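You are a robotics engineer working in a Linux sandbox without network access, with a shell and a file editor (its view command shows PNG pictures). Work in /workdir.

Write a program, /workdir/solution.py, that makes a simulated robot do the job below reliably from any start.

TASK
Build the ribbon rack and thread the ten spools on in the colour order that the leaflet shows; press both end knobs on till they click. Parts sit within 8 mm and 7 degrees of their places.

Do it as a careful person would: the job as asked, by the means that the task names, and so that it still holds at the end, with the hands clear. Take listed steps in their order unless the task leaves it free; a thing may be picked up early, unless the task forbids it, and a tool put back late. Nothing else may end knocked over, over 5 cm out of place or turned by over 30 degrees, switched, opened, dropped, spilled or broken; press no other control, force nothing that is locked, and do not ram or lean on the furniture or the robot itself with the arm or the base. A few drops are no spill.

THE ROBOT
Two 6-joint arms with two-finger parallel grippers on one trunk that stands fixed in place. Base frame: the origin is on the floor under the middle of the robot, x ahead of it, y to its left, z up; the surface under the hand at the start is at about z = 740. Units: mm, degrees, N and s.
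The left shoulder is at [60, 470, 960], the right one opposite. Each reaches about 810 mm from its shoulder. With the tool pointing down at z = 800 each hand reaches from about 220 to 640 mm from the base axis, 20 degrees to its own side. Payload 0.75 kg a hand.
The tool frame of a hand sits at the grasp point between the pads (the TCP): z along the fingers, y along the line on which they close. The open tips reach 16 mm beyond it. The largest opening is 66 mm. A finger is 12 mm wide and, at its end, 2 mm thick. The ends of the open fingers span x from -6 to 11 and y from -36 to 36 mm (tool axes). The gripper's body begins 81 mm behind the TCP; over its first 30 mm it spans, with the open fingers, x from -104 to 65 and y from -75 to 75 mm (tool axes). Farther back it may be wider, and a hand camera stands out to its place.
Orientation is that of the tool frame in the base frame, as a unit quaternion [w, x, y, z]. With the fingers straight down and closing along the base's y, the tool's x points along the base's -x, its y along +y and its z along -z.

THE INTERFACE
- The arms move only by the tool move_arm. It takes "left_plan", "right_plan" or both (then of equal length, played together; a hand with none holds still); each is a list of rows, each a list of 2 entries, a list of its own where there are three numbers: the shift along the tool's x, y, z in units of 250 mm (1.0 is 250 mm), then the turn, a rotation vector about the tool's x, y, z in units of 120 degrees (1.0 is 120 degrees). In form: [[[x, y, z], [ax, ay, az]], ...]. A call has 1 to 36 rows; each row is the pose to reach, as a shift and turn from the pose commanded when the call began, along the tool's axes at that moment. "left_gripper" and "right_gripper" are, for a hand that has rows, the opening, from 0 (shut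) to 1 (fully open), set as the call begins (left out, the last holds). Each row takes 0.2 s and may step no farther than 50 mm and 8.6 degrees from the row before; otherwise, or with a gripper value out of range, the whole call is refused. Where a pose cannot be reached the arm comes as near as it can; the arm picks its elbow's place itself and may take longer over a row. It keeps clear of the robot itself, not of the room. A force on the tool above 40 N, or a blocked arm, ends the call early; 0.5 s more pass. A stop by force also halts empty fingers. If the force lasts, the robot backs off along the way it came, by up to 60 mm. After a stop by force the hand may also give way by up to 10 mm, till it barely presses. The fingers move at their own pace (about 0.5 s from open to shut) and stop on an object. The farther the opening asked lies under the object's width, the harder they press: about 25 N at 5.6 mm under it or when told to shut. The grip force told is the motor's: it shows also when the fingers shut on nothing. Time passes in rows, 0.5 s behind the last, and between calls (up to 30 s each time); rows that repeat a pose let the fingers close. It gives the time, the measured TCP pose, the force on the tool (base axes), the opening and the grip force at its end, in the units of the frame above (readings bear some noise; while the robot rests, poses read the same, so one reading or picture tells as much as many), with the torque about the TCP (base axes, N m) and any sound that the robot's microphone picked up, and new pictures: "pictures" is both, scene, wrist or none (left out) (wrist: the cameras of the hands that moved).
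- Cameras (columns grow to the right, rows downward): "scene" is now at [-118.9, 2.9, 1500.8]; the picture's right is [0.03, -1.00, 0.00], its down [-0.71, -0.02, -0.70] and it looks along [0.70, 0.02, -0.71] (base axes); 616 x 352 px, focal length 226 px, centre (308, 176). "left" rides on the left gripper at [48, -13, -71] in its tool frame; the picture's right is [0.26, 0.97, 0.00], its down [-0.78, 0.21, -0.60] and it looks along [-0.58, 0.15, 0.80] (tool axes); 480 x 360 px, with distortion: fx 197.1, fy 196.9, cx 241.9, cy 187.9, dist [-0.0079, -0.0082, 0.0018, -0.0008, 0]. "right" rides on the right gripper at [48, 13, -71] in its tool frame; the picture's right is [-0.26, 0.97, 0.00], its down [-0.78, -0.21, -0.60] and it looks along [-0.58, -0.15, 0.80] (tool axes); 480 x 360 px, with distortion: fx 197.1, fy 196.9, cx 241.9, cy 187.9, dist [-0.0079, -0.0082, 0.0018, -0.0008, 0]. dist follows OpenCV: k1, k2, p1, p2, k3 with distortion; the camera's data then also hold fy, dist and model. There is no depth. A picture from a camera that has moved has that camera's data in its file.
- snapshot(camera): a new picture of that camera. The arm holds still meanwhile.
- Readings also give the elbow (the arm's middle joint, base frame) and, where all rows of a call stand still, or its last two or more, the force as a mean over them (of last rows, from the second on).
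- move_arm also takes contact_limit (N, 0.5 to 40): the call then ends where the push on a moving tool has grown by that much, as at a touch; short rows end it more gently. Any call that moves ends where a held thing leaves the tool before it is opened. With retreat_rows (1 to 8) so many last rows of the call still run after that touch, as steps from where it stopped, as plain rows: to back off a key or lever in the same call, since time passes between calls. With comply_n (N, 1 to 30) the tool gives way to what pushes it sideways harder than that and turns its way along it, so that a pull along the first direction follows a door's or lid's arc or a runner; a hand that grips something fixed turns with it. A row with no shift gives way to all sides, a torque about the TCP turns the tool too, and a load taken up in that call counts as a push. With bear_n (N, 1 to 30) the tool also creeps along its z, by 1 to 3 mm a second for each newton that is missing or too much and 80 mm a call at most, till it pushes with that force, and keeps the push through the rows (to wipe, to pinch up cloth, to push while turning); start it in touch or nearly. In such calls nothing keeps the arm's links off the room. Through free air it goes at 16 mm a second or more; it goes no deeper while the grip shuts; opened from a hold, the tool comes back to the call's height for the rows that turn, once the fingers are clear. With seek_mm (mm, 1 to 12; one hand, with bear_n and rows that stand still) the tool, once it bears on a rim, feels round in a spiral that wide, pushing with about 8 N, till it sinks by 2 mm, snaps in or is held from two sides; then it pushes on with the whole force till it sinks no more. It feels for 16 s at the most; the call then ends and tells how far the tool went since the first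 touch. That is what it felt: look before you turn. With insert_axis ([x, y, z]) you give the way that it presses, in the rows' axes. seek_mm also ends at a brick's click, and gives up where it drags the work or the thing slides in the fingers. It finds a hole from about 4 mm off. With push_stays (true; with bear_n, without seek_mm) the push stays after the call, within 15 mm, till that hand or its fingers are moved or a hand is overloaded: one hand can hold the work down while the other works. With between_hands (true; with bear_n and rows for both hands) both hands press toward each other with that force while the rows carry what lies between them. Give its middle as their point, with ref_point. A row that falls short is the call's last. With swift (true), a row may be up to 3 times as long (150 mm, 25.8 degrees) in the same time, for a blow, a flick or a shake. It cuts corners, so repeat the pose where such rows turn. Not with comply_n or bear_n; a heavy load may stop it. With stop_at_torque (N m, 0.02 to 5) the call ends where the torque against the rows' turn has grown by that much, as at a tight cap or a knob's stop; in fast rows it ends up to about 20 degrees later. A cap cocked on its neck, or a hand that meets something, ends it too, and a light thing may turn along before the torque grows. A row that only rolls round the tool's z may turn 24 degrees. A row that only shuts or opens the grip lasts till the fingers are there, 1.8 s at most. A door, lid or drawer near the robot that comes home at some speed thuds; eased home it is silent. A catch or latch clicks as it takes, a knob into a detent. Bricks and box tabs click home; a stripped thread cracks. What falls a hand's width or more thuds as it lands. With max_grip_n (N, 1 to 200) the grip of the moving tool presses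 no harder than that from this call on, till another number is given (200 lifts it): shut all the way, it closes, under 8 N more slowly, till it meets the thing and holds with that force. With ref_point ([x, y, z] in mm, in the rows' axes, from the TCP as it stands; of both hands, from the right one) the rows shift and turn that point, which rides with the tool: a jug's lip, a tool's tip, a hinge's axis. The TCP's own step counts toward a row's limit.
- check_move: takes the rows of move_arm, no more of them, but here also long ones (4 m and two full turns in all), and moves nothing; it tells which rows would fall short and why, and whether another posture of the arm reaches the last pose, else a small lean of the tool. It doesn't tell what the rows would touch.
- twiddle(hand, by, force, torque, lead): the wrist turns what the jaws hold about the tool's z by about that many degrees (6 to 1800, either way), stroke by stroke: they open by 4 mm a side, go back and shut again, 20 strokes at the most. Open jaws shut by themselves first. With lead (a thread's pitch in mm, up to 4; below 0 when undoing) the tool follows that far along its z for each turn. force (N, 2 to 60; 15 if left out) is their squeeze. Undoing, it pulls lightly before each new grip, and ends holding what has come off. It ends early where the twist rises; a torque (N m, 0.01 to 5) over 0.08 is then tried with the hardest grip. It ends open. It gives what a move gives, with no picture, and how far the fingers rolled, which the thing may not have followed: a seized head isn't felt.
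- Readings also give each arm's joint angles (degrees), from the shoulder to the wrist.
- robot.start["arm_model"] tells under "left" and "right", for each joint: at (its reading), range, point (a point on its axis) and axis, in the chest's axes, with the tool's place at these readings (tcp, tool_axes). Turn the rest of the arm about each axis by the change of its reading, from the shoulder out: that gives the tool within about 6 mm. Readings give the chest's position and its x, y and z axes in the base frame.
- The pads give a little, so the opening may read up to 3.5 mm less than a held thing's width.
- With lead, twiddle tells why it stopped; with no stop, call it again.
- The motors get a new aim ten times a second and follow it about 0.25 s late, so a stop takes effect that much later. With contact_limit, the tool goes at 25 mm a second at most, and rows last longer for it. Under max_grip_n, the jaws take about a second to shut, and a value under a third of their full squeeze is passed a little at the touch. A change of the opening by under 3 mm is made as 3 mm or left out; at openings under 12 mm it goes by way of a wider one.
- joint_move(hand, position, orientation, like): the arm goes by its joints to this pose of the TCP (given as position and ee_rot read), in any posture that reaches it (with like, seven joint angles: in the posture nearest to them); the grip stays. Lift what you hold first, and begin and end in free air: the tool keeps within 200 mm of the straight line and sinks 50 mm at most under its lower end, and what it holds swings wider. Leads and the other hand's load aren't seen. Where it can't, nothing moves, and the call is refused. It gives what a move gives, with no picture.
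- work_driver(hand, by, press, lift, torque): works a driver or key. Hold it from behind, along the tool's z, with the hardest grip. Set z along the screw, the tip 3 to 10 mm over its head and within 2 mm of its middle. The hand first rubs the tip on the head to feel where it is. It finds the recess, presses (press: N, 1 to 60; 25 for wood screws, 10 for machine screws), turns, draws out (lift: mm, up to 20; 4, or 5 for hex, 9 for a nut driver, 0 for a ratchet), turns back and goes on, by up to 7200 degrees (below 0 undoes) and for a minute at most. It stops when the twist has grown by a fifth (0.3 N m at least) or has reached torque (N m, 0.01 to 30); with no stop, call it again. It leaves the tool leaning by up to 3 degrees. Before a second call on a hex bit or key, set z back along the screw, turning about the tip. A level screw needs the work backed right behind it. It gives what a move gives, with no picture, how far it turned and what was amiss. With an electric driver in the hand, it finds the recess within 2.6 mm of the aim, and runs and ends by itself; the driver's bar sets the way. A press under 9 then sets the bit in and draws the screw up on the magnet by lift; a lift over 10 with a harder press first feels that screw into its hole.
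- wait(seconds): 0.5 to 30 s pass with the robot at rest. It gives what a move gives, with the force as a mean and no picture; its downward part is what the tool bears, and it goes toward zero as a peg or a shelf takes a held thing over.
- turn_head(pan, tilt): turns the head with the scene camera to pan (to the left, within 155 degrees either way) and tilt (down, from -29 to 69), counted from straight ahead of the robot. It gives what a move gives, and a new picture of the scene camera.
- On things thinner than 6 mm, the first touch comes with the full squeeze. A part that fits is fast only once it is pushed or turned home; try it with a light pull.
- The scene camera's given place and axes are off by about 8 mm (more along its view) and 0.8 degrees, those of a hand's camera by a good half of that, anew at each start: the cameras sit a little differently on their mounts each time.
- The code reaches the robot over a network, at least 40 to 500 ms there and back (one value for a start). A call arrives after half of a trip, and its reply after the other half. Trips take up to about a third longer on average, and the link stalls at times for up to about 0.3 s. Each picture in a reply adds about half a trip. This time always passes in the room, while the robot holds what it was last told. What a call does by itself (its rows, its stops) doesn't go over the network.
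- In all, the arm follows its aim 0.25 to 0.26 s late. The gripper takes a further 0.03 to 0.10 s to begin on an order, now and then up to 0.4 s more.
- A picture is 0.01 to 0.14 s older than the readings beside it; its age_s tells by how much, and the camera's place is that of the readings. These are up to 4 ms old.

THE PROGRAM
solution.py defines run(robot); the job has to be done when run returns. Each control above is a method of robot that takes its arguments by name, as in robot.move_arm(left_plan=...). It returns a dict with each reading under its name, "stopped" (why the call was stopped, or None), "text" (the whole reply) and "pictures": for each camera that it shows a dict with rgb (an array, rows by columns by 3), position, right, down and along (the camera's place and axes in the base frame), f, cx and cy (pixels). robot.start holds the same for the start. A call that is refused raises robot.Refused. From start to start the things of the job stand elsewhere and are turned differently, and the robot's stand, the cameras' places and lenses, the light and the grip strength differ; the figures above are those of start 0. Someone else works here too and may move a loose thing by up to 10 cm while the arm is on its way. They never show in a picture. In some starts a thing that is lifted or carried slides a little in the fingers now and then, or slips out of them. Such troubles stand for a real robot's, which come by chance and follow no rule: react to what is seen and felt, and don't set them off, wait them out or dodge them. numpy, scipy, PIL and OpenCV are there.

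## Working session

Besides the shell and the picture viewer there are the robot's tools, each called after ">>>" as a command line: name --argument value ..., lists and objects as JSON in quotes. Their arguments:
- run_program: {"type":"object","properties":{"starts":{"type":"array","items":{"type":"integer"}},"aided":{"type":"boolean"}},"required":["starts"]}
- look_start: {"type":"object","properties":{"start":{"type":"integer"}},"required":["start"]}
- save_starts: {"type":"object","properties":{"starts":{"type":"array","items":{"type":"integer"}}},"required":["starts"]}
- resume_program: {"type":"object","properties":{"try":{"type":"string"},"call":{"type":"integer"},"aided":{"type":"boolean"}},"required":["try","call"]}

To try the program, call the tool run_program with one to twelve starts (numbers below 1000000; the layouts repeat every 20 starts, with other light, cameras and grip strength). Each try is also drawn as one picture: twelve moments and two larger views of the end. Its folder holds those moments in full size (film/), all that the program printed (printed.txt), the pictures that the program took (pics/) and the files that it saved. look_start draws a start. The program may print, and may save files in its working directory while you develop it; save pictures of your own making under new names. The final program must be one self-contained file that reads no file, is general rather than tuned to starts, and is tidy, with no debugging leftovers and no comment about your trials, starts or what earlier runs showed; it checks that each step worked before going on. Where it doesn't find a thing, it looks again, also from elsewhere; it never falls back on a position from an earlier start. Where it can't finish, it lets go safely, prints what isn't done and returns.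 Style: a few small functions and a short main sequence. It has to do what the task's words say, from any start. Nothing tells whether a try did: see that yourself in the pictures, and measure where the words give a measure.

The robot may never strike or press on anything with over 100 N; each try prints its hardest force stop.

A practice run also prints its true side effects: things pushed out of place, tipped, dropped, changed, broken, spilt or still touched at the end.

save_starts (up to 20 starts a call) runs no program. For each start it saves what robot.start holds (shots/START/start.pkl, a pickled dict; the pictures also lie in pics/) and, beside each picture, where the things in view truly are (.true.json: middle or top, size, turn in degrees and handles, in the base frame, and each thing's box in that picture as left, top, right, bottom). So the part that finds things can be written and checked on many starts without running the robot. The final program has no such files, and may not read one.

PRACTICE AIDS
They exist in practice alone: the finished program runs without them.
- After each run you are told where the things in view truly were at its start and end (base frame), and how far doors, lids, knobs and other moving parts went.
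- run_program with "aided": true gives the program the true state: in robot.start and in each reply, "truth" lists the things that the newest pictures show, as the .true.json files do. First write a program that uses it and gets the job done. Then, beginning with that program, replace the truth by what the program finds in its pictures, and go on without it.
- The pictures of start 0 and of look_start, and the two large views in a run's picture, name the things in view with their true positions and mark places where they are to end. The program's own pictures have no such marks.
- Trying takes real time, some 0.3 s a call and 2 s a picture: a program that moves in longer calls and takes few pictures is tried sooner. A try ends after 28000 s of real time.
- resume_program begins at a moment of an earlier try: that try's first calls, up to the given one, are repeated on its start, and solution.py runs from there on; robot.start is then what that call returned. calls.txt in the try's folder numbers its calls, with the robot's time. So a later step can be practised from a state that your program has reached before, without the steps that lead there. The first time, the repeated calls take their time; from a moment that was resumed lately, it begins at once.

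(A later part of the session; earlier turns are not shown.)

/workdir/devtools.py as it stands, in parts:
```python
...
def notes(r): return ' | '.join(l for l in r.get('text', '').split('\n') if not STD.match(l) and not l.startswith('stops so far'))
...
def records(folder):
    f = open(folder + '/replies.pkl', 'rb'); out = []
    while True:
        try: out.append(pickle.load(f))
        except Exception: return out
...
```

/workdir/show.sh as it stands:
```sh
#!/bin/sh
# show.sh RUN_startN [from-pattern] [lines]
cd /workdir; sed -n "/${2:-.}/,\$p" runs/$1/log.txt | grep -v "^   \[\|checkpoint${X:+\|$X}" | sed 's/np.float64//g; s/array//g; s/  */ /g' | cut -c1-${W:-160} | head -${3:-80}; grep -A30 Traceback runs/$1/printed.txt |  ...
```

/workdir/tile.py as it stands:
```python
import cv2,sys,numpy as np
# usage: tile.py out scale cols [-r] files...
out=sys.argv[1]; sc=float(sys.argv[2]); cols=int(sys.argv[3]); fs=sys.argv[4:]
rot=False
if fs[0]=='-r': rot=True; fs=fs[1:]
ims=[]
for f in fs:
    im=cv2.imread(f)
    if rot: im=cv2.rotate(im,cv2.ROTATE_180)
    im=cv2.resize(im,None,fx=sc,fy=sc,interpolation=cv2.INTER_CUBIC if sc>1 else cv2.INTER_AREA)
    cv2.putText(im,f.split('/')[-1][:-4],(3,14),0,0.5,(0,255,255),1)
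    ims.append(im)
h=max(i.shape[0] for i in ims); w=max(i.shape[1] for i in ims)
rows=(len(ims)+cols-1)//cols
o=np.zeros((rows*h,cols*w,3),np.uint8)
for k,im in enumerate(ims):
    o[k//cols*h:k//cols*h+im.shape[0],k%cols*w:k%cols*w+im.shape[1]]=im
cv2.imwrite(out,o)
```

>>> run_program --starts '[1005,1009,1015,1017]'

```text
start 1005: the program crashed; ended at 896 s after 411 calls; force stops 0; side effects: none; picture: runs/036_start1005/film.png
truly, at the start (base frame, mm): white upright middle [530.0, 351.0, 797.0], turned -90.0 degrees; headed rod middle [392.0, 204.0, 767.0], turned 0.0 degrees; blue ribbon spool middle [521.0, -5.0, 772.0], turned 0.0 degrees; purple ribbon spool middle [438.0, -61.0, 772.0], turned 0.0 degrees; pink ribbon spool middle [604.0, -5.0, 772.0], turned 0.0 degrees; grey ribbon spool middle [438.0, 51.0, 772.0], turned 0.0 degrees; black ribbon spool middle [355.0, -5.0, 772.0], turned 0.0 degrees; headed rod middle [336.0, 204.0, 767.0], turned 0.0 degrees; red ribbon spool middle [604.0, -61.0, 772.0], turned 0.0 degrees; orange ribbon spool middle [355.0, 51.0, 772.0], turned 0.0 degrees; yellow ribbon spool middle [521.0, -61.0, 772.0], turned 0.0 degrees; green ribbon spool middle [355.0, -61.0, 772.0], turned 0.0 degrees; teal ribbon spool middle [438.0, -5.0, 772.0], turned 0.0 degrees; white tie bar middle [530.0, 434.0, 765.0], turned -90.0 degrees; brown end knob middle [375.0, 430.0, 761.0], turned 0.0 degrees; brown end knob middle [375.0, 367.0, 761.0], turned 0.0 degrees
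truly, at the end (base frame, mm): white upright middle [525.0, 256.0, 805.0], turned -90.0 degrees; headed rod middle [568.0, 203.0, 823.0], turned 167.0 degrees; blue ribbon spool middle [568.0, 184.0, 819.0], turned 141.0 degrees; purple ribbon spool middle [568.0, 163.0, 819.0], turned 171.0 degrees; pink ribbon spool middle [568.0, 142.0, 818.0], turned -178.0 degrees; grey ribbon spool middle [438.0, 50.0, 773.0], turned 0.0 degrees; black ribbon spool middle [355.0, -6.0, 773.0], turned 0.0 degrees; headed rod middle [482.0, 203.0, 823.0], turned 14.0 degrees; red ribbon spool middle [482.0, 189.0, 820.0], turned 2.0 degrees; orange ribbon spool middle [482.0, 169.0, 819.0], turned 8.0 degrees; yellow ribbon spool middle [482.0, 149.0, 818.0], turned 2.0 degrees; green ribbon spool middle [482.0, 128.0, 817.0], turned 8.0 degrees; teal ribbon spool middle [438.0, -6.0, 773.0], turned 0.0 degrees; white tie bar middle [530.0, 433.0, 765.0], turned -90.0 degrees; purple project board middle [481.0, 188.0, 753.0], turned -90.0 degrees; weighted rack base middle [525.0, 198.0, 763.0], turned -90.0 degrees
Trying again: the pink spool missed the rod.
Trying again: the grey spool is not where it should be.
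Traceback (most recent call last):
  File "solution.py", line 6, in run
    m.run(rec)
    ~~~~~^^^^^
  File "/workdir/main.py", line 1966, in run
    attempt(bench, *steps[0][1:])
    ~~~~~~~^^^^^^^^^^^^^^^^^^^^^^
  File "/workdir/main.py", line 1931, in attempt
    bench.find(part)
    ~~~~~~~~~~^^^^^^
  File "/workdir/devtools.py", line 85, in g
    try: r = f(*a, **k)
             ~^^^^^^^^^
  File "/workdir/main.py", line 1231, in find
    T, score = self.locate(part, middle, radius)
               ~~~~~~~~~~~^^^^^^^^^^^^^^^^^^^^^^
  File "/workdir/devtools.py", line 85, in g
    try: r = f(*a, **k)
             ~^^^^^^^^^
  File "/workdir/main.py", line 1216, in locate
    return poses[merits.argmax()], merits.max()
                 ^^^^^^^^^^^^^
AttributeError: 'float' object has no attribute 'argmax'

start 1009: the program ran to its end; ended at 1967 s after 849 calls; force stops 0; side effects: none; picture: runs/036_start1009/film.png
truly, at the start (base frame, mm): white upright middle [580.0, 251.0, 797.0], turned -90.0 degrees; headed rod middle [442.0, 104.0, 767.0], turned 0.0 degrees; blue ribbon spool middle [571.0, -105.0, 772.0], turned 0.0 degrees; purple ribbon spool middle [488.0, -161.0, 772.0], turned 0.0 degrees; pink ribbon spool middle [654.0, -105.0, 772.0], turned 0.0 degrees; grey ribbon spool middle [488.0, -49.0, 772.0], turned 0.0 degrees; black ribbon spool middle [405.0, -105.0, 772.0], turned 0.0 degrees; headed rod middle [386.0, 104.0, 767.0], turned 0.0 degrees; red ribbon spool middle [654.0, -161.0, 772.0], turned 0.0 degrees; orange ribbon spool middle [405.0, -49.0, 772.0], turned 0.0 degrees; yellow ribbon spool middle [571.0, -161.0, 772.0], turned 0.0 degrees; green ribbon spool middle [405.0, -161.0, 772.0], turned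 0.0 degrees; teal ribbon spool middle [488.0, -105.0, 772.0], turned 0.0 degrees; white tie bar middle [580.0, 334.0, 765.0], turned -90.0 degrees; brown end knob middle [425.0, 330.0, 761.0], turned 0.0 degrees; brown end knob middle [425.0, 267.0, 761.0], turned 0.0 degrees
truly, at the end (base frame, mm): white upright middle [576.0, 158.0, 805.0], turned -90.0 degrees; headed rod middle [620.0, 104.0, 823.0], turned 167.0 degrees; blue ribbon spool middle [620.0, 126.0, 821.0], turned 2.0 degrees; purple ribbon spool middle [620.0, 106.0, 820.0], turned 1.0 degrees; pink ribbon spool middle [620.0, 86.0, 820.0], turned 2.0 degrees; grey ribbon spool middle [620.0, 66.0, 819.0], turned 2.0 degrees; black ribbon spool middle [621.0, 46.0, 818.0], turned 1.0 degrees; headed rod middle [533.0, 122.0, 824.0], turned 13.0 degrees; red ribbon spool middle [533.0, 126.0, 821.0], turned 8.0 degrees; orange ribbon spool middle [534.0, 106.0, 820.0], turned 1.0 degrees; yellow ribbon spool middle [533.0, 86.0, 820.0], turned 2.0 degrees; green ribbon spool middle [534.0, 66.0, 819.0], turned 4.0 degrees; teal ribbon spool middle [534.0, 46.0, 818.0], turned 2.0 degrees; white tie bar middle [577.0, 32.0, 820.0], turned 90.0 degrees; brown end knob middle [534.0, 13.0, 789.0], turned 92.0 degrees; brown end knob middle [621.0, 13.0, 820.0], turned -179.0 degrees
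Trying again: no hand reaches there.
Trying again: no hand reaches there.
Trying again: the knob is not where it should be.
Trying again: the knob missed the rod.
Trying again: the knob missed the rod.
Trying again: the knob is not where it should be.
Trying again: the rod is not where it should be.
Trying again: the rod is nowhere to be seen.
Stopped, since the rod is nowhere to be seen. Not done: near knob.

start 1015: the program ran to its end; ended at 1122 s after 566 calls; force stops 0; side effects: none; picture: runs/036_start1015/film.png
truly, at the start (base frame, mm): white upright middle [480.0, 351.0, 797.0], turned -90.0 degrees; headed rod middle [342.0, 204.0, 767.0], turned 0.0 degrees; blue ribbon spool middle [471.0, -5.0, 772.0], turned 0.0 degrees; purple ribbon spool middle [388.0, -61.0, 772.0], turned 0.0 degrees; pink ribbon spool middle [554.0, -5.0, 772.0], turned 0.0 degrees; grey ribbon spool middle [388.0, 51.0, 772.0], turned 0.0 degrees; black ribbon spool middle [305.0, -5.0, 772.0], turned 0.0 degrees; headed rod middle [286.0, 204.0, 767.0], turned 0.0 degrees; red ribbon spool middle [554.0, -61.0, 772.0], turned 0.0 degrees; orange ribbon spool middle [305.0, 51.0, 772.0], turned 0.0 degrees; yellow ribbon spool middle [471.0, -61.0, 772.0], turned 0.0 degrees; green ribbon spool middle [305.0, -61.0, 772.0], turned 0.0 degrees; teal ribbon spool middle [388.0, -5.0, 772.0], turned 0.0 degrees; white tie bar middle [448.0, 493.0, 753.0], turned 104.0 degrees; brown end knob middle [325.0, 430.0, 761.0], turned 0.0 degrees; brown end knob middle [325.0, 367.0, 761.0], turned 0.0 degrees
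truly, at the end (base frame, mm): white upright middle [475.0, 256.0, 805.0], turned -90.0 degrees; headed rod middle [518.0, 203.0, 823.0], turned 166.0 degrees; blue ribbon spool middle [517.0, 220.0, 821.0], turned 8.0 degrees; purple ribbon spool middle [518.0, 200.0, 820.0], turned 78.0 degrees; pink ribbon spool middle [518.0, 180.0, 819.0], turned 172.0 degrees; grey ribbon spool middle [517.0, 160.0, 819.0], turned 8.0 degrees; black ribbon spool middle [518.0, 140.0, 818.0], turned 3.0 degrees; headed rod middle [432.0, 203.0, 823.0], turned 14.0 degrees; red ribbon spool middle [432.0, 221.0, 821.0], turned 4.0 degrees; orange ribbon spool middle [433.0, 201.0, 820.0], turned 2.0 degrees; yellow ribbon spool middle [432.0, 181.0, 819.0], turned 2.0 degrees; green ribbon spool middle [433.0, 161.0, 819.0], turned 9.0 degrees; teal ribbon spool middle [432.0, 141.0, 818.0], turned 8.0 degrees; white tie bar middle [475.0, 126.0, 819.0], turned -90.0 degrees; brown end knob middle [325.0, 430.0, 761.0], turned 0.0 degrees; brown end knob middle [325.0, 367.0, 761.0], turned 0.0 degrees
Trying again: the fingers missed the knob.
Trying again: the fingers missed the knob.
Trying again: the fingers missed the knob.
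Trying again: the fingers missed the knob.
Trying again: the fingers missed the knob.
Trying again: the fingers missed the knob.
Stopped, since the fingers missed the knob. Not done: far knob, near knob.

start 1017: the program ran to its end; ended at 1651 s after 655 calls; force stops 0; side effects: none; picture: runs/036_start1017/film.png
truly, at the start (base frame, mm): white upright middle [580.0, 201.0, 797.0], turned -90.0 degrees; headed rod middle [442.0, 54.0, 767.0], turned 0.0 degrees; blue ribbon spool middle [571.0, -155.0, 772.0], turned 0.0 degrees; purple ribbon spool middle [488.0, -211.0, 772.0], turned 0.0 degrees; pink ribbon spool middle [654.0, -155.0, 772.0], turned 0.0 degrees; grey ribbon spool middle [488.0, -99.0, 772.0], turned 0.0 degrees; black ribbon spool middle [405.0, -155.0, 772.0], turned 0.0 degrees; headed rod middle [386.0, 54.0, 767.0], turned 0.0 degrees; red ribbon spool middle [654.0, -211.0, 772.0], turned 0.0 degrees; orange ribbon spool middle [405.0, -99.0, 772.0], turned 0.0 degrees; yellow ribbon spool middle [571.0, -211.0, 772.0], turned 0.0 degrees; green ribbon spool middle [405.0, -211.0, 772.0], turned 0.0 degrees; teal ribbon spool middle [488.0, -155.0, 772.0], turned 0.0 degrees; white tie bar middle [549.0, 299.0, 765.0], turned -89.0 degrees; brown end knob middle [425.0, 280.0, 761.0], turned 0.0 degrees; brown end knob middle [425.0, 217.0, 761.0], turned 0.0 degrees
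truly, at the end (base frame, mm): white upright middle [575.0, 106.0, 805.0], turned -90.0 degrees; headed rod middle [619.0, 53.0, 823.0], turned 5.0 degrees; blue ribbon spool middle [619.0, 75.0, 821.0], turned 4.0 degrees; purple ribbon spool middle [618.0, 55.0, 820.0], turned 2.0 degrees; pink ribbon spool middle [618.0, 35.0, 819.0], turned 2.0 degrees; grey ribbon spool middle [618.0, 15.0, 819.0], turned 2.0 degrees; black ribbon spool middle [619.0, -5.0, 818.0], turned 2.0 degrees; headed rod middle [533.0, 71.0, 824.0], turned 166.0 degrees; red ribbon spool middle [533.0, 75.0, 821.0], turned 173.0 degrees; orange ribbon spool middle [532.0, 55.0, 820.0], turned 179.0 degrees; yellow ribbon spool middle [533.0, 35.0, 819.0], turned 1.0 degrees; green ribbon spool middle [533.0, 15.0, 819.0], turned 4.0 degrees; teal ribbon spool middle [534.0, -5.0, 818.0], turned 3.0 degrees; white tie bar middle [577.0, -19.0, 808.0], turned 90.0 degrees; brown end knob middle [425.0, 280.0, 761.0], turned 0.0 degrees; brown end knob middle [620.0, -38.0, 820.0], turned -177.0 degrees
Trying again: a rod does not go all the way in.
Trying again: the rod is not where it should be.
Trying again: the rod is nowhere to be seen.
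Trying again: the rod is nowhere to be seen.
Trying again: the rod is nowhere to be seen.
Trying again: the rod is nowhere to be seen.
Trying again: the rod is nowhere to be seen.
Stopped, since the rod is nowhere to be seen. Not done: near knob.
```

```bash
cd /workdir; for s in 1005 1009 1015 1017; do echo "--- $s"; grep '^!!\|^== feel\|^== witness\|^== put\|^== find\|^#####\|^== hand' runs/036_start$s/log.txt | cut -c1-170 | awk '/^#####/{h=$0;next}{if(h!="")print h; h=""; print}'; done
```

```text
--- 1005
##### survey time 0.0
== find upright
== find tie bar
##### fit_upright time 82.7
== feel
##### fit_spool rod purple spool time 439.1
== witness
##### fit_spool rod pink spool time 558.1
== feel
!! [309] FAILURE in fit_spool: the pink spool missed the rod @ ['fit_spool', 'thread', 'withdraw']
##### fit_spool rod pink spool time 643.9
== hand over pink spool
== hand over pink spool
##### fit_spool rod grey spool time 829.1
!! [407] FAILURE in confirm: the grey spool is not where it should be @ ['confirm']
== find grey spool
--- 1009
##### survey time 0.0
== find upright
== find tie bar
##### fit_rod rod 43 time 104.3
== feel
##### fit_tie time 636.4
== hand over tie bar
== hand over tie bar
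!! [421] FAILURE in fit_tie: no hand reaches there @ ['fit_tie', 'thread', 'insert', 'bring', 'best']
##### fit_tie time 793.5
== hand over tie bar
== hand over tie bar
== hand over tie bar
!! [462] FAILURE in fit_tie: no hand reaches there @ ['fit_tie', 'thread', 'insert', 'bring', 'best']
== put down tie bar
##### fit_knob rod knob time 1004.0
== hand over knob
##### fit_knob rod knob time 1182.7
== witness
!! [627] FAILURE in confirm: the knob is not where it should be @ ['confirm']
== find knob
##### fit_knob rod knob time 1302.7
!! [683] FAILURE in fit_knob: the knob missed the rod @ ['fit_knob', 'thread', 'withdraw']
== put down knob
##### fit_knob rod knob time 1427.0
== feel
== witness
== feel
!! [745] FAILURE in fit_knob: the knob missed the rod @ ['fit_knob', 'thread', 'withdraw']
##### fit_knob rod knob time 1575.0
== feel
== feel
!! [784] FAILURE in confirm: the knob is not where it should be @ ['confirm']
== find knob
##### fit_knob rod knob time 1718.1
!! [802] FAILURE in confirm: the rod is not where it should be @ ['confirm']
== find rod
!! [824] FAILURE in find: the rod is nowhere to be seen @ ['find']
== find rod
!! [846] FAILURE in find: the rod is nowhere to be seen @ ['find']
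--- 1015
##### survey time 0.0
== find upright
== find tie bar
##### fit_upright time 79.3
== feel
== witness
##### fit_rod rod -43 time 216.9
== witness
##### fit_tie time 685.7
== hand over tie bar
== hand over tie bar
##### fit_knob rod knob time 848.1
!! [459] FAILURE in grasp: the fingers missed the knob @ ['grasp']
##### fit_knob rod knob time 895.0
!! [480] FAILURE in grasp: the fingers missed the knob @ ['grasp']
##### fit_knob rod knob time 933.5
!! [499] FAILURE in grasp: the fingers missed the knob @ ['grasp']
##### fit_knob rod knob time 972.1
!! [518] FAILURE in grasp: the fingers missed the knob @ ['grasp']
##### fit_knob rod knob time 1011.2
!! [539] FAILURE in grasp: the fingers missed the knob @ ['grasp']
##### fit_knob rod knob time 1062.4
!! [552] FAILURE in grasp: the fingers missed the knob @ ['grasp']
##### fit_knob rod knob time 1090.8
!! [562] FAILURE in grasp: the fingers missed the knob @ ['grasp']
--- 1017
##### survey time 0.0
== find upright
== find tie bar
##### fit_tie time 679.6
!! [398] FAILURE in push_home: a rod does not go all the way in @ ['push_home']
##### fit_tie time 723.5
== hand over tie bar
== feel
##### fit_knob rod knob time 838.8
== hand over knob
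##### fit_knob rod knob time 1007.9
!! [532] FAILURE in confirm: the rod is not where it should be @ ['confirm']
== find rod
!! [557] FAILURE in find: the rod is nowhere to be seen @ ['find']
== find rod
!! [576] FAILURE in find: the rod is nowhere to be seen @ ['find']
== find rod
!! [597] FAILURE in find: the rod is nowhere to be seen @ ['find']
== find rod
!! [615] FAILURE in find: the rod is nowhere to be seen @ ['find']
== find rod
!! [633] FAILURE in find: the rod is nowhere to be seen @ ['find']
== find rod
!! [652] FAILURE in find: the rod is nowhere to be seen @ ['find']
```

```bash
cd /workdir && W=200 ./show.sh 036_start1015 '##### fit_knob' 40
```

```text
##### fit_knob rod knob time 848.1
== push home rod
[443] left camera 0.5s kit:292/0.80/0.78 rod:35/0.71/0.54
 [443-443] confirm ('rod', True, ([42.86, 22.99, 69.78, 0.73, -0. , 0.1 ]))
 [443-446] approach ('left', (0.8), ([-0. , -0.75, -0.67]), ([-0.03, 5.06, -1.44]))
 [446-447] feed 6: left 2.0
[452] left camera 1.7s kit:280/0.81/0.82 rod:35/0.74/0.59
 [442-452] push_home 1.7
== pick knob
 choose 1.6s left tool z [ 0. 0.24 -0.97] x [ 0. -0.97 -0.24] at [-0. -5.72 10.14]
[454] left camera 0.2s kit:281/0.92/0.88 knob:36/0.72/0.68
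 [454-454] confirm ('knob', True, ([-150.27, 109.84, 11.71, -1.03, -0. , 0.32]))
[455] left camera 0.2s kit:175/0.94/0.92 knob:37/0.73/0.70
!! [459] FAILURE in grasp: the fingers missed the knob @ ['grasp']
== recover False
##### fit_knob rod knob time 895.0
== push home rod
[463] left camera 0.3s kit:549/0.84/0.85 rod:42/0.83/0.53
 [463-463] confirm ('rod', True, ([43.02, 22.01, 69.65, 1.53, 0. , -0.02]))
 [463-468] approach ('left', (0.8), ([-0. , -0.74, -0.68]), ([0.73, 3.57, 0.61]))
 [468-469] feed 5: left 3.2
[474] left camera 0.3s kit:561/0.83/0.85 rod:42/0.81/0.54
 [462-474] push_home 1.1
== pick knob
 choose 1.6s left tool z [ 0. 0.24 -0.97] x [-0. -0.97 -0.24] at [-0. -5.72 10.14]
[475] left camera 0.3s kit:271/0.93/0.91 knob:36/0.72/0.67
 [475-475] confirm ('knob', True, ([-150.3 , 109.93, 11.25, -0.38, -0. , -0.3 ]))
[476] left camera 0.1s kit:177/0.94/0.92 knob:37/0.78/0.73
!! [480] FAILURE in grasp: the fingers missed the knob @ ['grasp']
== recover True
##### fit_knob rod knob time 933.5
== push home rod
[484] left camera 0.3s kit:547/0.84/0.86 rod:42/0.86/0.53
 [484-484] confirm ('rod', True, ([43.03, 22.13, 69.89, 1.76, 0. , -0.04]))
 [484-487] approach ('left', (0.8), ([-0.01, -0.73, -0.68]), ([-0.84, 2.92, -1.23]))
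 [487-488] feed 5: left 3.3
[493] left camera 0.3s kit:552/0.83/0.85 rod:41/0.78/0.48
 [483-493] push_home 1.2
== pick knob
 choose 1.5s left tool z [ 0. 0.27 -0.96] x [-0.01 -0.96 -0.27] at [-0. -5.72 10.14]
```

```bash
cd /workdir && W=200 ./show.sh 036_start1017 '##### fit_knob' 130
```

```text
##### fit_knob rod knob time 838.8
== push home rod
[454] left camera 0.3s kit:498/0.80/0.79 rod:43/0.88/0.59 rod:34/0.24/0.37!
 [454-454] confirm ('rod', True, ([42.88, 22.19, 69.89, 0.97, -0.01, 0.5 ]))
 [454-460] approach ('left', (0.8), ([ 0.12, -0.74, -0.66]), ([-0.54, 4.22, -0.38]))
 [460-461] feed 5: left 3.5
[466] left camera 0.3s kit:493/0.82/0.82 rod:41/0.85/0.59 rod:35/0.20/0.38!
 [451-466] push_home 0.9
== pick knob
 choose 2.5s left tool z [-0.26 -0.02 -0.97] x [-0.97 -0.01 0.26] at [ 3.36 0. 12.56]
[467] left camera 0.2s kit:508/0.84/0.74 knob:46/0.80/0.64
 [467-467] confirm ('knob', True, ([-150.21, 109.49, 11.75, -0.87, -0. , 0.75]))
[468] left camera 0.2s kit:317/0.83/0.87 knob:39/0.72/0.69
 [467-471] grasp ('left', 20.0)
[472] left camera 0.2s kit:285/0.78/0.88 knob:23/0.87/0.57
 held [ 0. -0.2 12.3] [ 0.11 57.3 0.06] base [-0.5 -0.5 0.2] upr [-0.1 0.9]
== hand over knob
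[473] left camera 0.3s kit:608/0.76/0.55 knob:22/0.91/0.48
 held [-0.1 -0.1 12.5] [ 0.11 57.3 0. ] base [-0.4 -0.4 0.2] upr [-0.1 0.9]
[474] right camera 0.5s kit:755/0.82/0.75 tie:53/0.23/0.62! knob:11/1.00/-1.00?
 held [-0.2 -0.1 12.6] [ 0.11 57.3 0.06] base [-0.4 -0.3 0.2] upr [-0.1 1. ]
[475] right camera 0.4s kit:396/0.78/0.76 knob:19/0.84/0.77
 held [-0.2 -0.1 12.6] [ 0.23 57.3 0.11] base [-0.3 -0.2 0.2] upr [-0.1 1. ]
 [474-478] grasp ('right', 22.4)
[482] right camera 0.5s kit:399/0.84/0.80 knob:19/0.84/0.65
 held [-2.2 -0.1 16.1] [-49.56 -0.06 28.82] base [-0.3 -0.2 0.1] upr [-0.1 1. ]
 [472-482] hand_over right
[484] right camera 0.5s kit:56/0.98/0.83 knob:18/0.94/0.55
 held [-2.5 -0.1 16.4] [-49.62 -0.34 28.65] base [-0.2 -0.2 0.1] upr [-0.1 1. ]
 advance to 13: at 13.4 [-1.4 -2.9] tilt [-0.2 0.3 0.2] F [-11.7 -8.8 2.6] 
[485] right camera 0.4s kit:58/0.97/0.93 knob:18/0.89/0.60
 held [-2.6 -0.1 16.5] [-49.68 -0.52 28.59] base [-0.2 -0.2 0.1] upr [-0.1 1. ]
 advance to 8: at 8.3 [-0.2 -1.8] tilt [0.1 0.3 0.1] F [-12. -8.2 2.2] 
[486] right camera 0.5s kit:58/0.95/0.93 knob:18/0.89/0.50
 held [-2.7 -0.1 16.6] [-49.74 -0.57 28.48] base [-0.2 -0.1 0.1] upr [-0.1 1. ]
 advance to 5: at 5.1 [-0.7 -1.2] tilt [0.1 0.1 0.1] F [-12.9 -8.8 2. ] 
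 advance to 2: at 1.5 [-0.2 -0.4] tilt [0.1 0.1 0.2] F [-12.1 -8.5 3.4] 
 advance to -2: at -1.4 [ 0.2 -0.8] tilt [-0.1 -0.2 -0.1] F [-12.7 -9.6 2.5] 
 advance to -5: at -4.5 [ 0.1 -0.4] tilt [-0.1 -0.2 -0.1] F [-13.1 -8.2 1.6] 
 advance to -8: at -8.2 [ 0.6 -0.2] tilt [-0.1 -0.2 -0.1] F [-12.1 -9.3 2.2] 
[492] right camera 4.8s kit:56/1.00/0.94 knob:19/0.58/0.53
 held [-2.8 -0. 16.7] [-49.79 -0.57 28.36] base [ 0.2 -0.1 0.1] upr [-0.1 1. ]
 [492-494] feed 7: left 2.4
 [494-496] borne True
[499] right camera 3.4s kit:62/0.92/0.86 tie:66/0.17/0.60! knob:26/0.96/0.64 purple:28/0.61/0.16! pink:33/0.52/0.22!
 [499-499] confirm ('knob', True, ([ 0.9 , -167.86, -1.52, -0.15, 0. , 0.2 ]))
[500] right camera 0.5s kit:108/0.98/0.89 tie:31/0.26/0.76! knob:20/0.90/0.67
 [500-500] confirm ('knob', True, ([ 0.75, -167.95, -1.18, -0.38, -0. , 0.04]))
 [500-504] approach ('right', (1.9), ([ 0.32, 0.78, -0.53]), ([1.06, 3.36, 0.24]))
[506] left camera 0.3s kit:502/0.81/0.61 rod:43/0.88/0.47 rod:35/0.23/0.30!
 [506-506] confirm ('rod', True, ([42.87, 22.78, 70.01, 1.75, -0. , 0.21]))
 [506-509] approach ('left', (0.8), ([ 0.12, -0.73, -0.67]), ([0.57, 3.85, 0.29]))
 [511] together F [-0.6 2.5 -0.8] at [ 1. 2.4 -0. ] F [-9.7 -4.7 0.1] at [-2.3 -0.8 1. ]
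 [512] together F [ 6.3 3. -1.8] at [1.2 2.3 0. ] F [ 5.1 0.7 -1.2] at [-3.9 -0.8 3. ]
 [513] together F [ 5.5 5.1 -1.3] at [ 1.4 2.1 -0.1] F [-8.1 -9.5 0.4] at [-2.4 -0.7 1.4]
 [514] together F [ 0.6 8.7 -1.9] at [ 0.8 1.8 -0.1] F [ 0.4 -7.8 0.9] at [-3. -0.6 2. ]
 [515] together F [-0.1 12.5 0.5] at [ 0.3 1.5 -0.1] F [ -9.8 -14.9 1.1] at [-3. -0.5 2. ]
 [516] together F [ 1.6 13.5 -0.4] at [0.2 1.4 0.1] F [ -2.5 -14.6 -0.1] at [-3.3 -0.5 2.2]
 [517] together F [-3. 18. -0.1] at [-1.1 1.4 0.2] F [ -0.7 -15.2 0.1] at [-3.9 -0.6 2.7]
 [518] move_arm {} stopped in row 5 (left hand): the arm was blocked (hand on something outside); the commanded pose is now the measured one :: stopped in row 5 (left hand): the arm was blocked (hand 
 [518] together F [-5.8 2. 0.9] at [-1.4 1.2 -0.2] F [-5.5 -3.7 1. ] at [-4.1 0.1 3.3]
 [519] move_arm {} stopped in row 6 (left hand): the arm was blocked (hand on something outside); the commanded pose is now the measured one :: heard: snap | stopped in row 6 (left hand): the arm was 
 [519] together F [-5.5 2.3 -0.4] at [-0. 1.1 3. ] F [-1.6 -0.7 1.6] at [-4.6 -0.9 8.5]
 [520] together F [ 1.5 9.4 -1.2] at [-0.4 -5.3 14.3] F [ 1.7 -1.8 -0.6] at [ 11.3 -31.6 21.1]
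 [521] together F [11.5 -3.2 -4.4] at [ 0.7 -9.4 21.2] F [ 0.6 0.6 -1.3] at [-7.9 -5.4 20. ]
 [510-521] squeeze 1
[524] right camera 2.8s kit:97/0.97/0.87 tie:51/0.22/0.83! rod:0/0.00/-1.00?
[527] left camera 0.4s kit:570/0.85/0.80 rod:44/0.91/0.64 rod:35/0.23/0.35!
== push home rod
[529] left camera 0.4s kit:596/0.88/0.80 rod:41/0.90/0.63 rod:36/0.19/0.38! purple:16/0.06/0.23!
 [529-529] confirm ('rod', True, ([42.91, 21.82, 69.88, 1.12, -0. , 0.11]))
 [527-529] push_home 0.8
##### fit_knob rod knob time 1007.9
== push home rod
[530] left camera 0.3s kit:645/0.85/0.80 rod:39/0.26/0.40!
[531] left camera 0.4s kit:670/0.87/0.69 tie:23/0.17/0.16! rod:30/0.27/0.30! purple:46/0.22/0.39! teal:42/0.26/0.42! blue:63/0.13/0.40! pink:43/0.16/0.44!
[532] left camera 0.4s kit:414/0.90/0.85 tie:40/0.03/0.01! rod:18/0.89/0.23! rod:15/0.20/0.47! purple:53/0.21/0.36! teal:33/0.09/0.48! blue:90/0.11/0.31! pink:47/0.19/0.43!
!! [532] FAILURE in confirm: the rod is not where it should be @ ['confirm']
== recover False
== find rod
[536] left camera 0.8s kit:885/0.80/0.79 tie:53/0.57/0.22! rod:23/0.78/0.20! black:21/0.24/0.52! purple:59/0.19/0.35! grey:40/0.17/0.69! blue:40/0.28/0.30! pink:41/0.29/0.44!
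[537] left camera 0.4s kit:869/0.86/0.84 black:21/0.24/0.56! purple:44/0.11/0.31! grey:40/0.23/0.62! blue:27/0.15/0.27! pink:44/0.18/0.40!
 [537-537] locate (([-225.19, -162.18, 13.92, 1.3 , -1.98, -174.59]), (0.4))
[539] right camera 1.4s kit:828/0.82/0.68 tie:25/0.12/0.12! rod:34/0.35/0.43? green:32/0.06/0.15! orange:40/0.23/0.13! teal:40/0.03/0.27! yellow:34/0.09/0.15! red:93/0.15/0.19!
[540] right camera 1.6s kit:688/0.86/0.80 rod:68/0.19/0.48! green:39/0.03/0.12! black:37/0.27/0.20! orange:41/0.05/0.10! purple:51/0.18/0.13! teal:46/0.02/0.19! grey:64/0.09/0.25! yellow:41/0.05/0.14!
[542] left camera 0.4s kit:921/0.86/0.79 tie:106/0.16/0.25! green:34/0.15/0.07! orange:65/0.06/0.17! purple:47/0.26/0.35! teal:22/0.23/0.14! yellow:55/0.11/0.11! blue:48/0.21/0.27! red:51/0.08/0.11!
[543] left camera 0.8s kit:975/0.85/0.75 tie:96/0.15/0.24!
[544] left camera 0.3s kit:741/0.83/0.83 base:212/0.26/0.50! upright:151/0.29/0.62!
 [544-544] locate (([ 126.27, -122.07, 16.52, 3.9 , 0.74, 7.57]), (0.43))
[546] right camera 1.5s kit:288/0.88/0.85 tie:32/0.25/0.81! rod:77/0.18/0.24! knob:36/0.11/0.49! orange:40/0.23/0.07! yellow:22/0.18/0.08! red:56/0.23/0.07!
[547] right camera 3.5s kit:199/0.77/0.87 rod:68/0.16/0.33! green:30/0.17/0.10! orange:39/0.21/0.06! teal:41/0.12/0.16! yellow:37/0.05/0.10! red:110/0.07/0.10!
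[548] right camera 0.7s kit:856/0.90/0.75 green:24/0.25/0.09! orange:42/0.14/0.08! yellow:34/0.18/0.09! red:42/0.17/0.11!
[549] right camera 0.8s kit:804/0.91/0.83 tie:41/0.17/0.59! green:52/0.12/0.08! black:29/0.24/0.56! orange:38/0.11/0.08! teal:23/0.35/0.10! grey:16/0.25/0.62! yellow:52/0.19/0.10! red:24/0.12/0.08!
[551] left camera 0.5s kit:1286/0.83/0.81 tie:93/0.12/0.15! purple:16/0.12/0.07!
[552] left camera 0.3s kit:546/0.80/0.87 tie:16/0.00/0.20! purple:19/0.00/0.14!
[553] left camera 0.4s kit:629/0.87/0.84 tie:43/0.19/0.33! orange:21/0.00/0.13! purple:66/0.11/0.39! blue:40/0.20/0.36! red:55/0.16/0.19! pink:51/0.20/0.47!
 [553-553] locate (([ 131.44, -279.33, 13.37, 1.47, 3.98, 164.94]), (0.51))
[556] right camera 1.3s kit:182/0.85/0.85 rod:67/0.12/0.35! green:25/0.04/0.16! orange:28/0.14/0.11! teal:36/0.06/0.21! yellow:27/0.15/0.13! red:70/0.07/0.08!
[557] right camera 1.3s kit:192/0.79/0.89 rod:57/0.07/0.41! green:23/0.04/0.17! orange:25/0.16/0.11! teal:31/0.06/0.22! yellow:22/0.18/0.17! red:48/0.12/0.10!
!! [557] FAILURE in find: the rod is nowhere to be seen @ ['find']
== recover True
== find rod
 [559-559] locate (([ 135.05, -120.25, 14.53, 2.21, -0.87, 4.41]), (0.4))
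[560] right camera 4.4s kit:238/0.86/0.88 tie:42/0.21/0.85! rod:79/0.24/0.46! orange:36/0.17/0.10! red:59/0.19/0.12!
[561] right camera 1.3s kit:194/0.78/0.86 rod:69/0.19/0.37! green:32/0.25/0.11! orange:38/0.11/0.05! teal:42/0.14/0.17! yellow:37/0.08/0.11! red:107/0.18/0.07!
[563] left camera 0.4s kit:1230/0.91/0.70 tie:105/0.14/0.23! purple:39/0.18/0.34! teal:15/0.27/0.22! grey:35/0.29/0.78! red:43/0.19/0.25!
[564] left camera 0.4s kit:918/0.85/0.84 black:41/0.07/0.41! orange:17/0.24/0.05! purple:56/0.12/0.24! grey:66/0.24/0.51! blue:32/0.28/0.20! red:23/0.17/0.10!
[565] left camera 0.5s kit:1390/0.83/0.77 tie:95/0.04/0.14! purple:32/0.19/0.31! grey:27/0.19/0.79! blue:21/0.10/0.27! red:45/0.13/0.26!
 [565-565] locate (([-218.5 , -164.21, 15.38, 2.36, -0.4 , -7.2 ]), (0.25))
[567] right camera 1.4s kit:679/0.87/0.76 rod:66/0.09/0.16! green:37/0.00/0.13! orange:62/0.02/0.09! teal:17/0.00/0.18! yellow:62/0.00/0.11! red:59/0.10/0.10!
[568] right camera 1.4s kit:493/0.82/0.81 rod:51/0.12/0.34! orange:18/0.33/0.11! red:41/0.10/0.14!
[569] right camera 0.9s kit:637/0.93/0.79 green:15/0.00/0.10! black:17/0.12/0.63! orange:54/0.02/0.08! yellow:39/0.00/0.10! red:32/0.00/0.08!
[570] right camera 0.8s kit:1056/0.83/0.79 tie:114/0.22/0.71! orange:30/0.00/0.04! yellow:18/0.00/0.12! red:17/0.00/0.05!
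[572] left camera 1.0s kit:966/0.78/0.76 tie:107/0.09/0.11! black:25/0.08/0.55! purple:50/0.28/0.34! grey:41/0.24/0.64! blue:39/0.18/0.26! red:56/0.05/0.23!
[573] left camera 0.3s kit:718/0.81/0.83 red:28/0.21/0.44!
[574] left camera 0.3s kit:457/0.87/0.85 tie:52/0.13/0.20! black:29/0.24/0.55! grey:42/0.21/0.70! blue:31/0.29/0.35! pink:41/0.27/0.51!
 [574-574] locate (([195.27, -11.88, 7.46, 2.56, -2.25, -7.65]), (0.51))
[575] left camera 1.0s kit:297/0.73/0.86 tie:49/0.08/0.31! rod:92/0.38/0.50? green:34/0.21/0.11! black:46/0.15/0.59! orange:40/0.23/0.15! purple:18/0.06/0.07! teal:23/0.39/0.18! grey:46/0.22/0.73! yel
[576] left camera 1.0s kit:288/0.78/0.88 tie:48/0.08/0.33! rod:78/0.23/0.52! green:28/0.11/0.10! black:46/0.13/0.63! orange:40/0.12/0.14! purple:16/0.06/0.04! teal:22/0.14/0.17! grey:46/0.24/0.74! yel
!! [576] FAILURE in find: the rod is nowhere to be seen @ ['find']
== recover False
== find rod
 [579-579] locate (([ 125.97, -262.13, 19.75, -0.29, 2.86, 162.36]), (0.59))
[581] right camera 1.3s kit:219/0.90/0.87 rod:80/0.06/0.38! green:32/0.06/0.12! orange:38/0.11/0.14! teal:42/0.02/0.19! yellow:37/0.08/0.17! red:108/0.05/0.12!
[582] right camera 1.4s kit:193/0.83/0.88 rod:67/0.24/0.43! green:16/0.00/0.12! orange:25/0.12/0.13! teal:22/0.00/0.18! yellow:19/0.16/0.18! red:50/0.08/0.11!
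[583] right camera 1.0s kit:1059/0.91/0.76 tie:83/0.25/0.57! green:31/0.06/0.10! black:46/0.15/0.60! orange:41/0.24/0.13! purple:31/0.26/0.42! grey:40/0.28/0.73! yellow:42/0.12/0.17! red:74/0.18/0.15!
[584] right camera 0.7s kit:781/0.83/0.81 black:26/0.23/0.54! orange:47/0.02/0.03! purple:30/0.27/0.44! grey:36/0.28/0.60! yellow:25/0.36/0.15! red:29/0.07/0.10! pink:21/0.19/0.31!
[585] right camera 0.5s kit:1078/0.87/0.79 tie:118/0.26/0.74! orange:25/0.08/0.12! yellow:19/0.00/0.12! red:92/0.09/0.19!
 [585-585] locate (([125.77, -16.51, 19.41, 2.98, -0.4 , 17.17]), (0.49))
[587] left camera 0.9s kit:277/0.87/0.84 upright:57/0.23/0.89! tie:88/0.15/0.52! rod:74/0.15/0.47! green:29/0.03/0.05! orange:30/0.07/0.12! teal:25/0.20/0.12! yellow:33/0.03/0.18! red:52/0.13/0.14!
```

```bash
cd /workdir && cat > rp.py <<'E'
import sys
from devtools import *
R = records('runs/' + sys.argv[1]); a, b = int(sys.argv[2]), int(sys.argv[3])
for k in range(a, b + 1):
    n, kw, r = R[k]
    print(k, n, {x: (len(v) if 'plan' in x else v) for x, v in kw.items()}, 't', r['time'], '|', *[f"{s[0]} {r[s + '_position']} F{r[s + '_contact_force']} o{r[s + '_opening']} g{r[s + '_finger_force']}" for s in ('left', 'right') if s + '_plan' in kw], '|', notes(r)[:600])
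E
python rp.py 036_start1015 455 460; python rp.py 036_start1017 517 522; grep -h "grasp (" runs/03[56]*/log.txt | awk '{print $3,$4}' | tr -d "(),'" | awk '{printf "%s%s ", substr($1,1,1), $2} END{print ""}'
```

```text
455 move_arm {'left_plan': 4, 'left_gripper': 0.6060606060606061, 'pictures': 'wrist'} t 885.4 | l [326.2, 360.2, 794.1] F[1.2, -1.6, 3.3] o40.0 g0.0 | 
456 move_arm {'left_plan': 3} t 886.9 | l [326.3, 364.8, 774.9] F[-0.3, -1.5, 3.6] o40.0 g0.0 | 
457 move_arm {'left_plan': 1} t 887.6 | l [326.3, 366.5, 770.8] F[1.9, -1.9, 3.3] o40.0 g0.0 | 
458 move_arm {'left_plan': 3, 'left_gripper': 0.0} t 889.0 | l [325.7, 367.2, 770.2] F[1.0, -0.3, 3.6] o30.9 g29.9 | 
459 move_arm {'left_plan': 3, 'left_gripper': 0.6060606060606061} t 890.2 | l [325.8, 367.4, 770.2] F[0.8, 0.7, 2.1] o39.8 g0.0 | 
460 move_arm {'left_plan': 4} t 891.6 | l [325.0, 368.2, 770.3] F[-1.0, -0.1, 0.4] o39.8 g0.1 | 
517 move_arm {'left_plan': 6, 'right_plan': 6} t 980.0 | l [619.2, 168.5, 837.0] F[-3.0, 18.0, -0.1] o0.0 g24.8 r [610.9, -53.7, 819.9] F[-0.7, -15.2, 0.1] o0.0 g23.6 | 
518 move_arm {'left_plan': 6, 'right_plan': 6} t 981.4 | l [618.9, 168.3, 836.6] F[-5.8, 2.0, 0.9] o0.0 g24.8 r [611.1, -54.4, 820.4] F[-5.5, -3.7, 1.0] o0.0 g23.7 | stopped in row 5 (left hand): the arm was blocked (hand on something outside); the commanded pose is now the measured one
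519 move_arm {'left_plan': 6, 'right_plan': 6} t 983.2 | l [620.3, 168.0, 839.8] F[-5.5, 2.3, -0.4] o0.0 g25.1 r [611.6, -53.6, 825.6] F[-1.6, -0.7, 1.6] o0.0 g24.1 | heard: snap | stopped in row 6 (left hand): the arm was blocked (hand on something outside); the commanded pose is now the measured one
520 move_arm {'left_plan': 6, 'right_plan': 6} t 985.0 | l [620.0, 161.2, 850.5] F[1.5, 9.4, -1.2] o0.0 g24.5 r [595.7, -24.2, 838.7] F[1.7, -1.8, -0.6] o0.0 g23.8 | 
521 move_arm {'left_plan': 6, 'right_plan': 6} t 986.8 | l [621.1, 156.9, 857.0] F[11.5, -3.2, -4.4] o0.0 g24.8 r [614.8, -49.5, 836.9] F[0.6, 0.6, -1.3] o0.0 g23.2 | 
522 move_arm {'right_plan': 6} t 988.6 | r [611.7, -65.2, 834.1] F[13.9, 6.8, -5.9] o0.0 g23.7 | 
l41.8 l10.3 l10.6 r45.6 r45.2 r45.6 r45.2 r45.6 r45.2 r45.6 r45.2 r45.6 l45.2 l7.2 l20.1 r22.4 l22.4 l41.8 l10.7 l10.7 r45.5 l45.1 l45.5 l45.5 r45.1 l45.5 l45.5 l45.5 l45.5 l45.5 l30.7 r7.0 l9.6 l41.9 l9.7 l10.8 r46.7 r45.4 r45.4 r45.4 r45.4 r46.7 r45.4 r45.4 r45.4 r45.4 l7.0 r7.0 l8.1 r7.0 l7.0 l7.0 r7.0 l7.3 r7.0 l7.0 r7.0 l20.0 r22.4 l20.0 r23.0 l41.8 l10.2 l10.9 r44.2 r45.3 r45.3 r45.0 r45.3 r45.4 r45.4 r45.3 r45.3 r45.3 l7.0 r7.0 l20.2 r22.9 l22.4 l41.9 l8.8 l8.8 r46.8 l46.8 l45.4 l45.3 r45.4 l45.8 l45.4 l45.3 l45.4 l45.4 l7.2 l22.5 l22.5 l41.9 l8.6 l8.9 r46.9 r45.5 r45.2 r45.5 r45.5 r48.2 r45.5 r45.5 r45.5 r45.5 l7.3 r7.3 l7.3 r7.3 l7.3 r8.2 r7.3 l20.1 r22.4 l22.4 l41.9 l8.6 l10.9 r46.9 l46.9 l45.5 l45.2 r45.5 l45.9 r46.9 l45.2 l45.5 l41.9 l9.2 l9.9 r46.8 r45.5 r45.4 r45.4 r45.4 r45.4 r45.4 r45.4 r45.4 r45.4 l7.1 r7.1 l7.1 r6.9 l7.1 r7.1 r7.1 l20.2 r22.4 l22.4 r22.7 r20.0 l41.8 l9.1 l10.6 r45.4 l45.3 l45.4 l45.4 r45.3 l45.4 l45.4 l45.4 l45.4 l45.3 l30.9 r6.9 l6.9 l41.8 l8.8 l8.5 r46.7 r45.4 r45.4 r45.4 r45.4 r46.8 r45.4 r45.4 r45.4 r45.4 l7.1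 r7.1 l20.0 r22.4 
```

```bash
cd /workdir && W=200 ./show.sh 036_start1017 '##### fit_tie' 75
```

```text
##### fit_tie time 679.6
== push home rod
[378] left camera 0.4s kit:265/0.69/0.84 rod:35/0.94/0.63
 [378-378] confirm ('rod', True, ([42.63, 26.09, 69.66, 0.31, -0.02, 1.4 ]))
 [378-381] approach ('left', (0.7), ([ 0.13, -0.73, -0.67]), ([-0.23, 4.45, -0.62]))
 [381-393] feed 9: left 3.7
[398] left camera 1.5s kit:239/0.76/0.85 rod:35/0.77/0.62
!! [398] FAILURE in push_home: a rod does not go all the way in @ ['push_home']
== recover False
##### fit_tie time 723.5
== push home rod
[402] left camera 0.3s kit:498/0.76/0.79 rod:43/0.88/0.65
 [402-402] confirm ('rod', True, ([43.12, 21.97, 69.7 , 1.56, 0. , -0.18]))
 [400-402] push_home 1.0
== push home rod
[404] left camera 0.4s kit:483/0.71/0.82 rod:35/0.91/0.67
 [404-404] confirm ('rod', True, ([-42.98, 23.23, 69.73, 0.54, -0.01, 0.21]))
 [404-407] approach ('left', (0.8), ([ 0.01, -0.75, -0.66]), ([-0.02, 4.3 , 0.09]))
 [407-409] feed 6: left 3.0
[414] left camera 0.4s kit:435/0.76/0.85 rod:35/0.83/0.67
 [402-414] push_home 1.2
== pick tie bar
 choose 0.7s left tool z [ 0. 0. -1.] x [-1. -0.01 -0. ] at [-6. 0. 21.]
[415] left camera 0.1s kit:196/0.90/0.81 tie:87/0.70/0.79
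 [415-415] confirm ('tie bar', True, ([-26.03, 191.56, 15.97, 0.12, 0.09, 0.48]))
[416] left camera 0.1s kit:106/0.86/0.84 tie:85/0.71/0.89
 [415-419] grasp ('left', 7.1)
[420] left camera 0.1s kit:106/0.80/0.81 tie:52/0.90/0.81
 held [-6.9 -0.2 19.5] [ 0.17 57.3 -0.06] base [-0.4 -1.2 -0.2] upr [-0.1 1.1]
== hand over tie bar
[422] left camera 0.3s kit:563/0.71/0.64 tie:52/0.85/0.69
 held [-6.9 -0.2 19.3] [ 0.17 57.3 -0.06] base [-0.4 -0.9 -0. ] upr [-0.1 0.8]
[423] right camera 0.1s kit:189/0.97/0.78 tie:21/1.00/0.66
 held [-7. -0.2 19.4] [ 0.11 57.3 -0.11] base [-0.4 -1. -0. ] upr [-0.1 0.8]
[424] right camera 0.1s kit:109/0.92/0.90 tie:42/0.79/0.64
 held [-7. -0.2 19.4] [ 0.17 57.3 -0. ] base [-0.4 -1. -0. ] upr [-0.1 0.8]
 [423-428] grasp ('right', 7.1)
[433] right camera 0.3s kit:92/0.93/0.91 tie:75/0.72/0.48
 held [-12.9 -0.6 10.5] [-2.01 57.24 1.03] base [-0.4 -1. -0. ] upr [-0.1 0.8]
 [420-433] hand_over right
[434] right camera 0.9s kit:374/0.87/0.82 tie:54/0.57/0.68
 held [-13.1 -0.5 10.4] [-1.78 57.24 0.8 ] base [-0.4 -0.8 0.1] upr [-0.1 0.8]
 advance to 13: at 12.1 [-1.7 -2.8] tilt [0.3 0.5 0.2] F [-11.3 -12.5 1.6] 
[435] right camera 0.8s kit:336/0.84/0.84 tie:63/0.71/0.67
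 held [-13.1 -0.5 10.5] [-1.6 57.3 0.63] base [-0.4 -0.7 0.1] upr [-0.1 0.8]
 advance to 8: at 7.6 [ 0.2 -1.4] tilt [ 0.1 0.2 -0.2] F [-11.7 -14. 1.8] 
[436] right camera 0.9s kit:348/0.85/0.84 tie:63/0.68/0.64
 held [-13.1 -0.4 10.5] [-1.49 57.3 0.52] base [-0.4 -0.6 0.1] upr [-0.1 0.8]
 advance to 5: at 4.8 [-0.7 -1. ] tilt [-0.3 0.1 0. ] F [ -9.9 -11.9 2.3] 
 advance to 2: at 1.0 [-1.2 -1.5] tilt [ 0.6 0.4 -0.5] F [-11.7 -12.6 0.9] 
 advance to -2: at -0.7 [ 0.4 -0.4] tilt [ 0.2 0.3 -0.2] F [-12.2 -14.1 1. ] 
 advance to -5: at -1.0 [ 2.3 -0.4] tilt [-0.1 0.2 -0.3] F [-12.2 -16.7 1.7] BLOCKED
== feel
 advance to -7: at -6.2 [-0.7 0.3] tilt [-0.1 0.1 0.1] F [-11.3 -14.4 2. ] 
 [440-441] feel [ 0. -0.01 1.22]
 advance to -9: at -6.9 [-0.5 0.4] tilt [ 0. 0.2 -0.4] F [-13. -14.3 1.7] 
 advance to -12: at -8.7 [-0.1 0.3] tilt [ 0.2 0.1 -0.2] F [-12. -15.9 1. ] 
[444] right camera 0.9s kit:317/0.88/0.85 tie:44/0.70/0.67
 held [-13.3 -0.3 11. ] [-1.26 57.3 0.34] base [-0.4 -0.6 0.2] upr [-0.1 0.6]
 [444-446] feed 14: left 3.9
 [446-448] borne True
[451] right camera 0.4s kit:685/0.86/0.84 tie:56/0.75/0.83
 [451-451] confirm ('tie bar', True, ([ 0.1 , -134.61, 64.01, 1.35, -0.89, 1.89]))
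##### fit_knob rod knob time 838.8
== push home rod
[454] left camera 0.3s kit:498/0.80/0.79 rod:43/0.88/0.59 rod:34/0.24/0.37!
 [454-454] confirm ('rod', True, ([42.88, 22.19, 69.89, 0.97, -0.01, 0.5 ]))
 [454-460] approach ('left', (0.8), ([ 0.12, -0.74, -0.66]), ([-0.54, 4.22, -0.38]))
 [460-461] feed 5: left 3.5
[466] left camera 0.3s kit:493/0.82/0.82 rod:41/0.85/0.59 rod:35/0.20/0.38!
 [451-466] push_home 0.9
== pick knob
 choose 2.5s left tool z [-0.26 -0.02 -0.97] x [-0.97 -0.01 0.26] at [ 3.36 0. 12.56]
[467] left camera 0.2s kit:508/0.84/0.74 knob:46/0.80/0.64
 [467-467] confirm ('knob', True, ([-150.21, 109.49, 11.75, -0.87, -0. , 0.75]))
```

```bash
cd /workdir && python tile.py view/a.png 0.8 2 runs/036_start1017/ov/{436,444,451,454}.jpg
```

```text
(no output)
```

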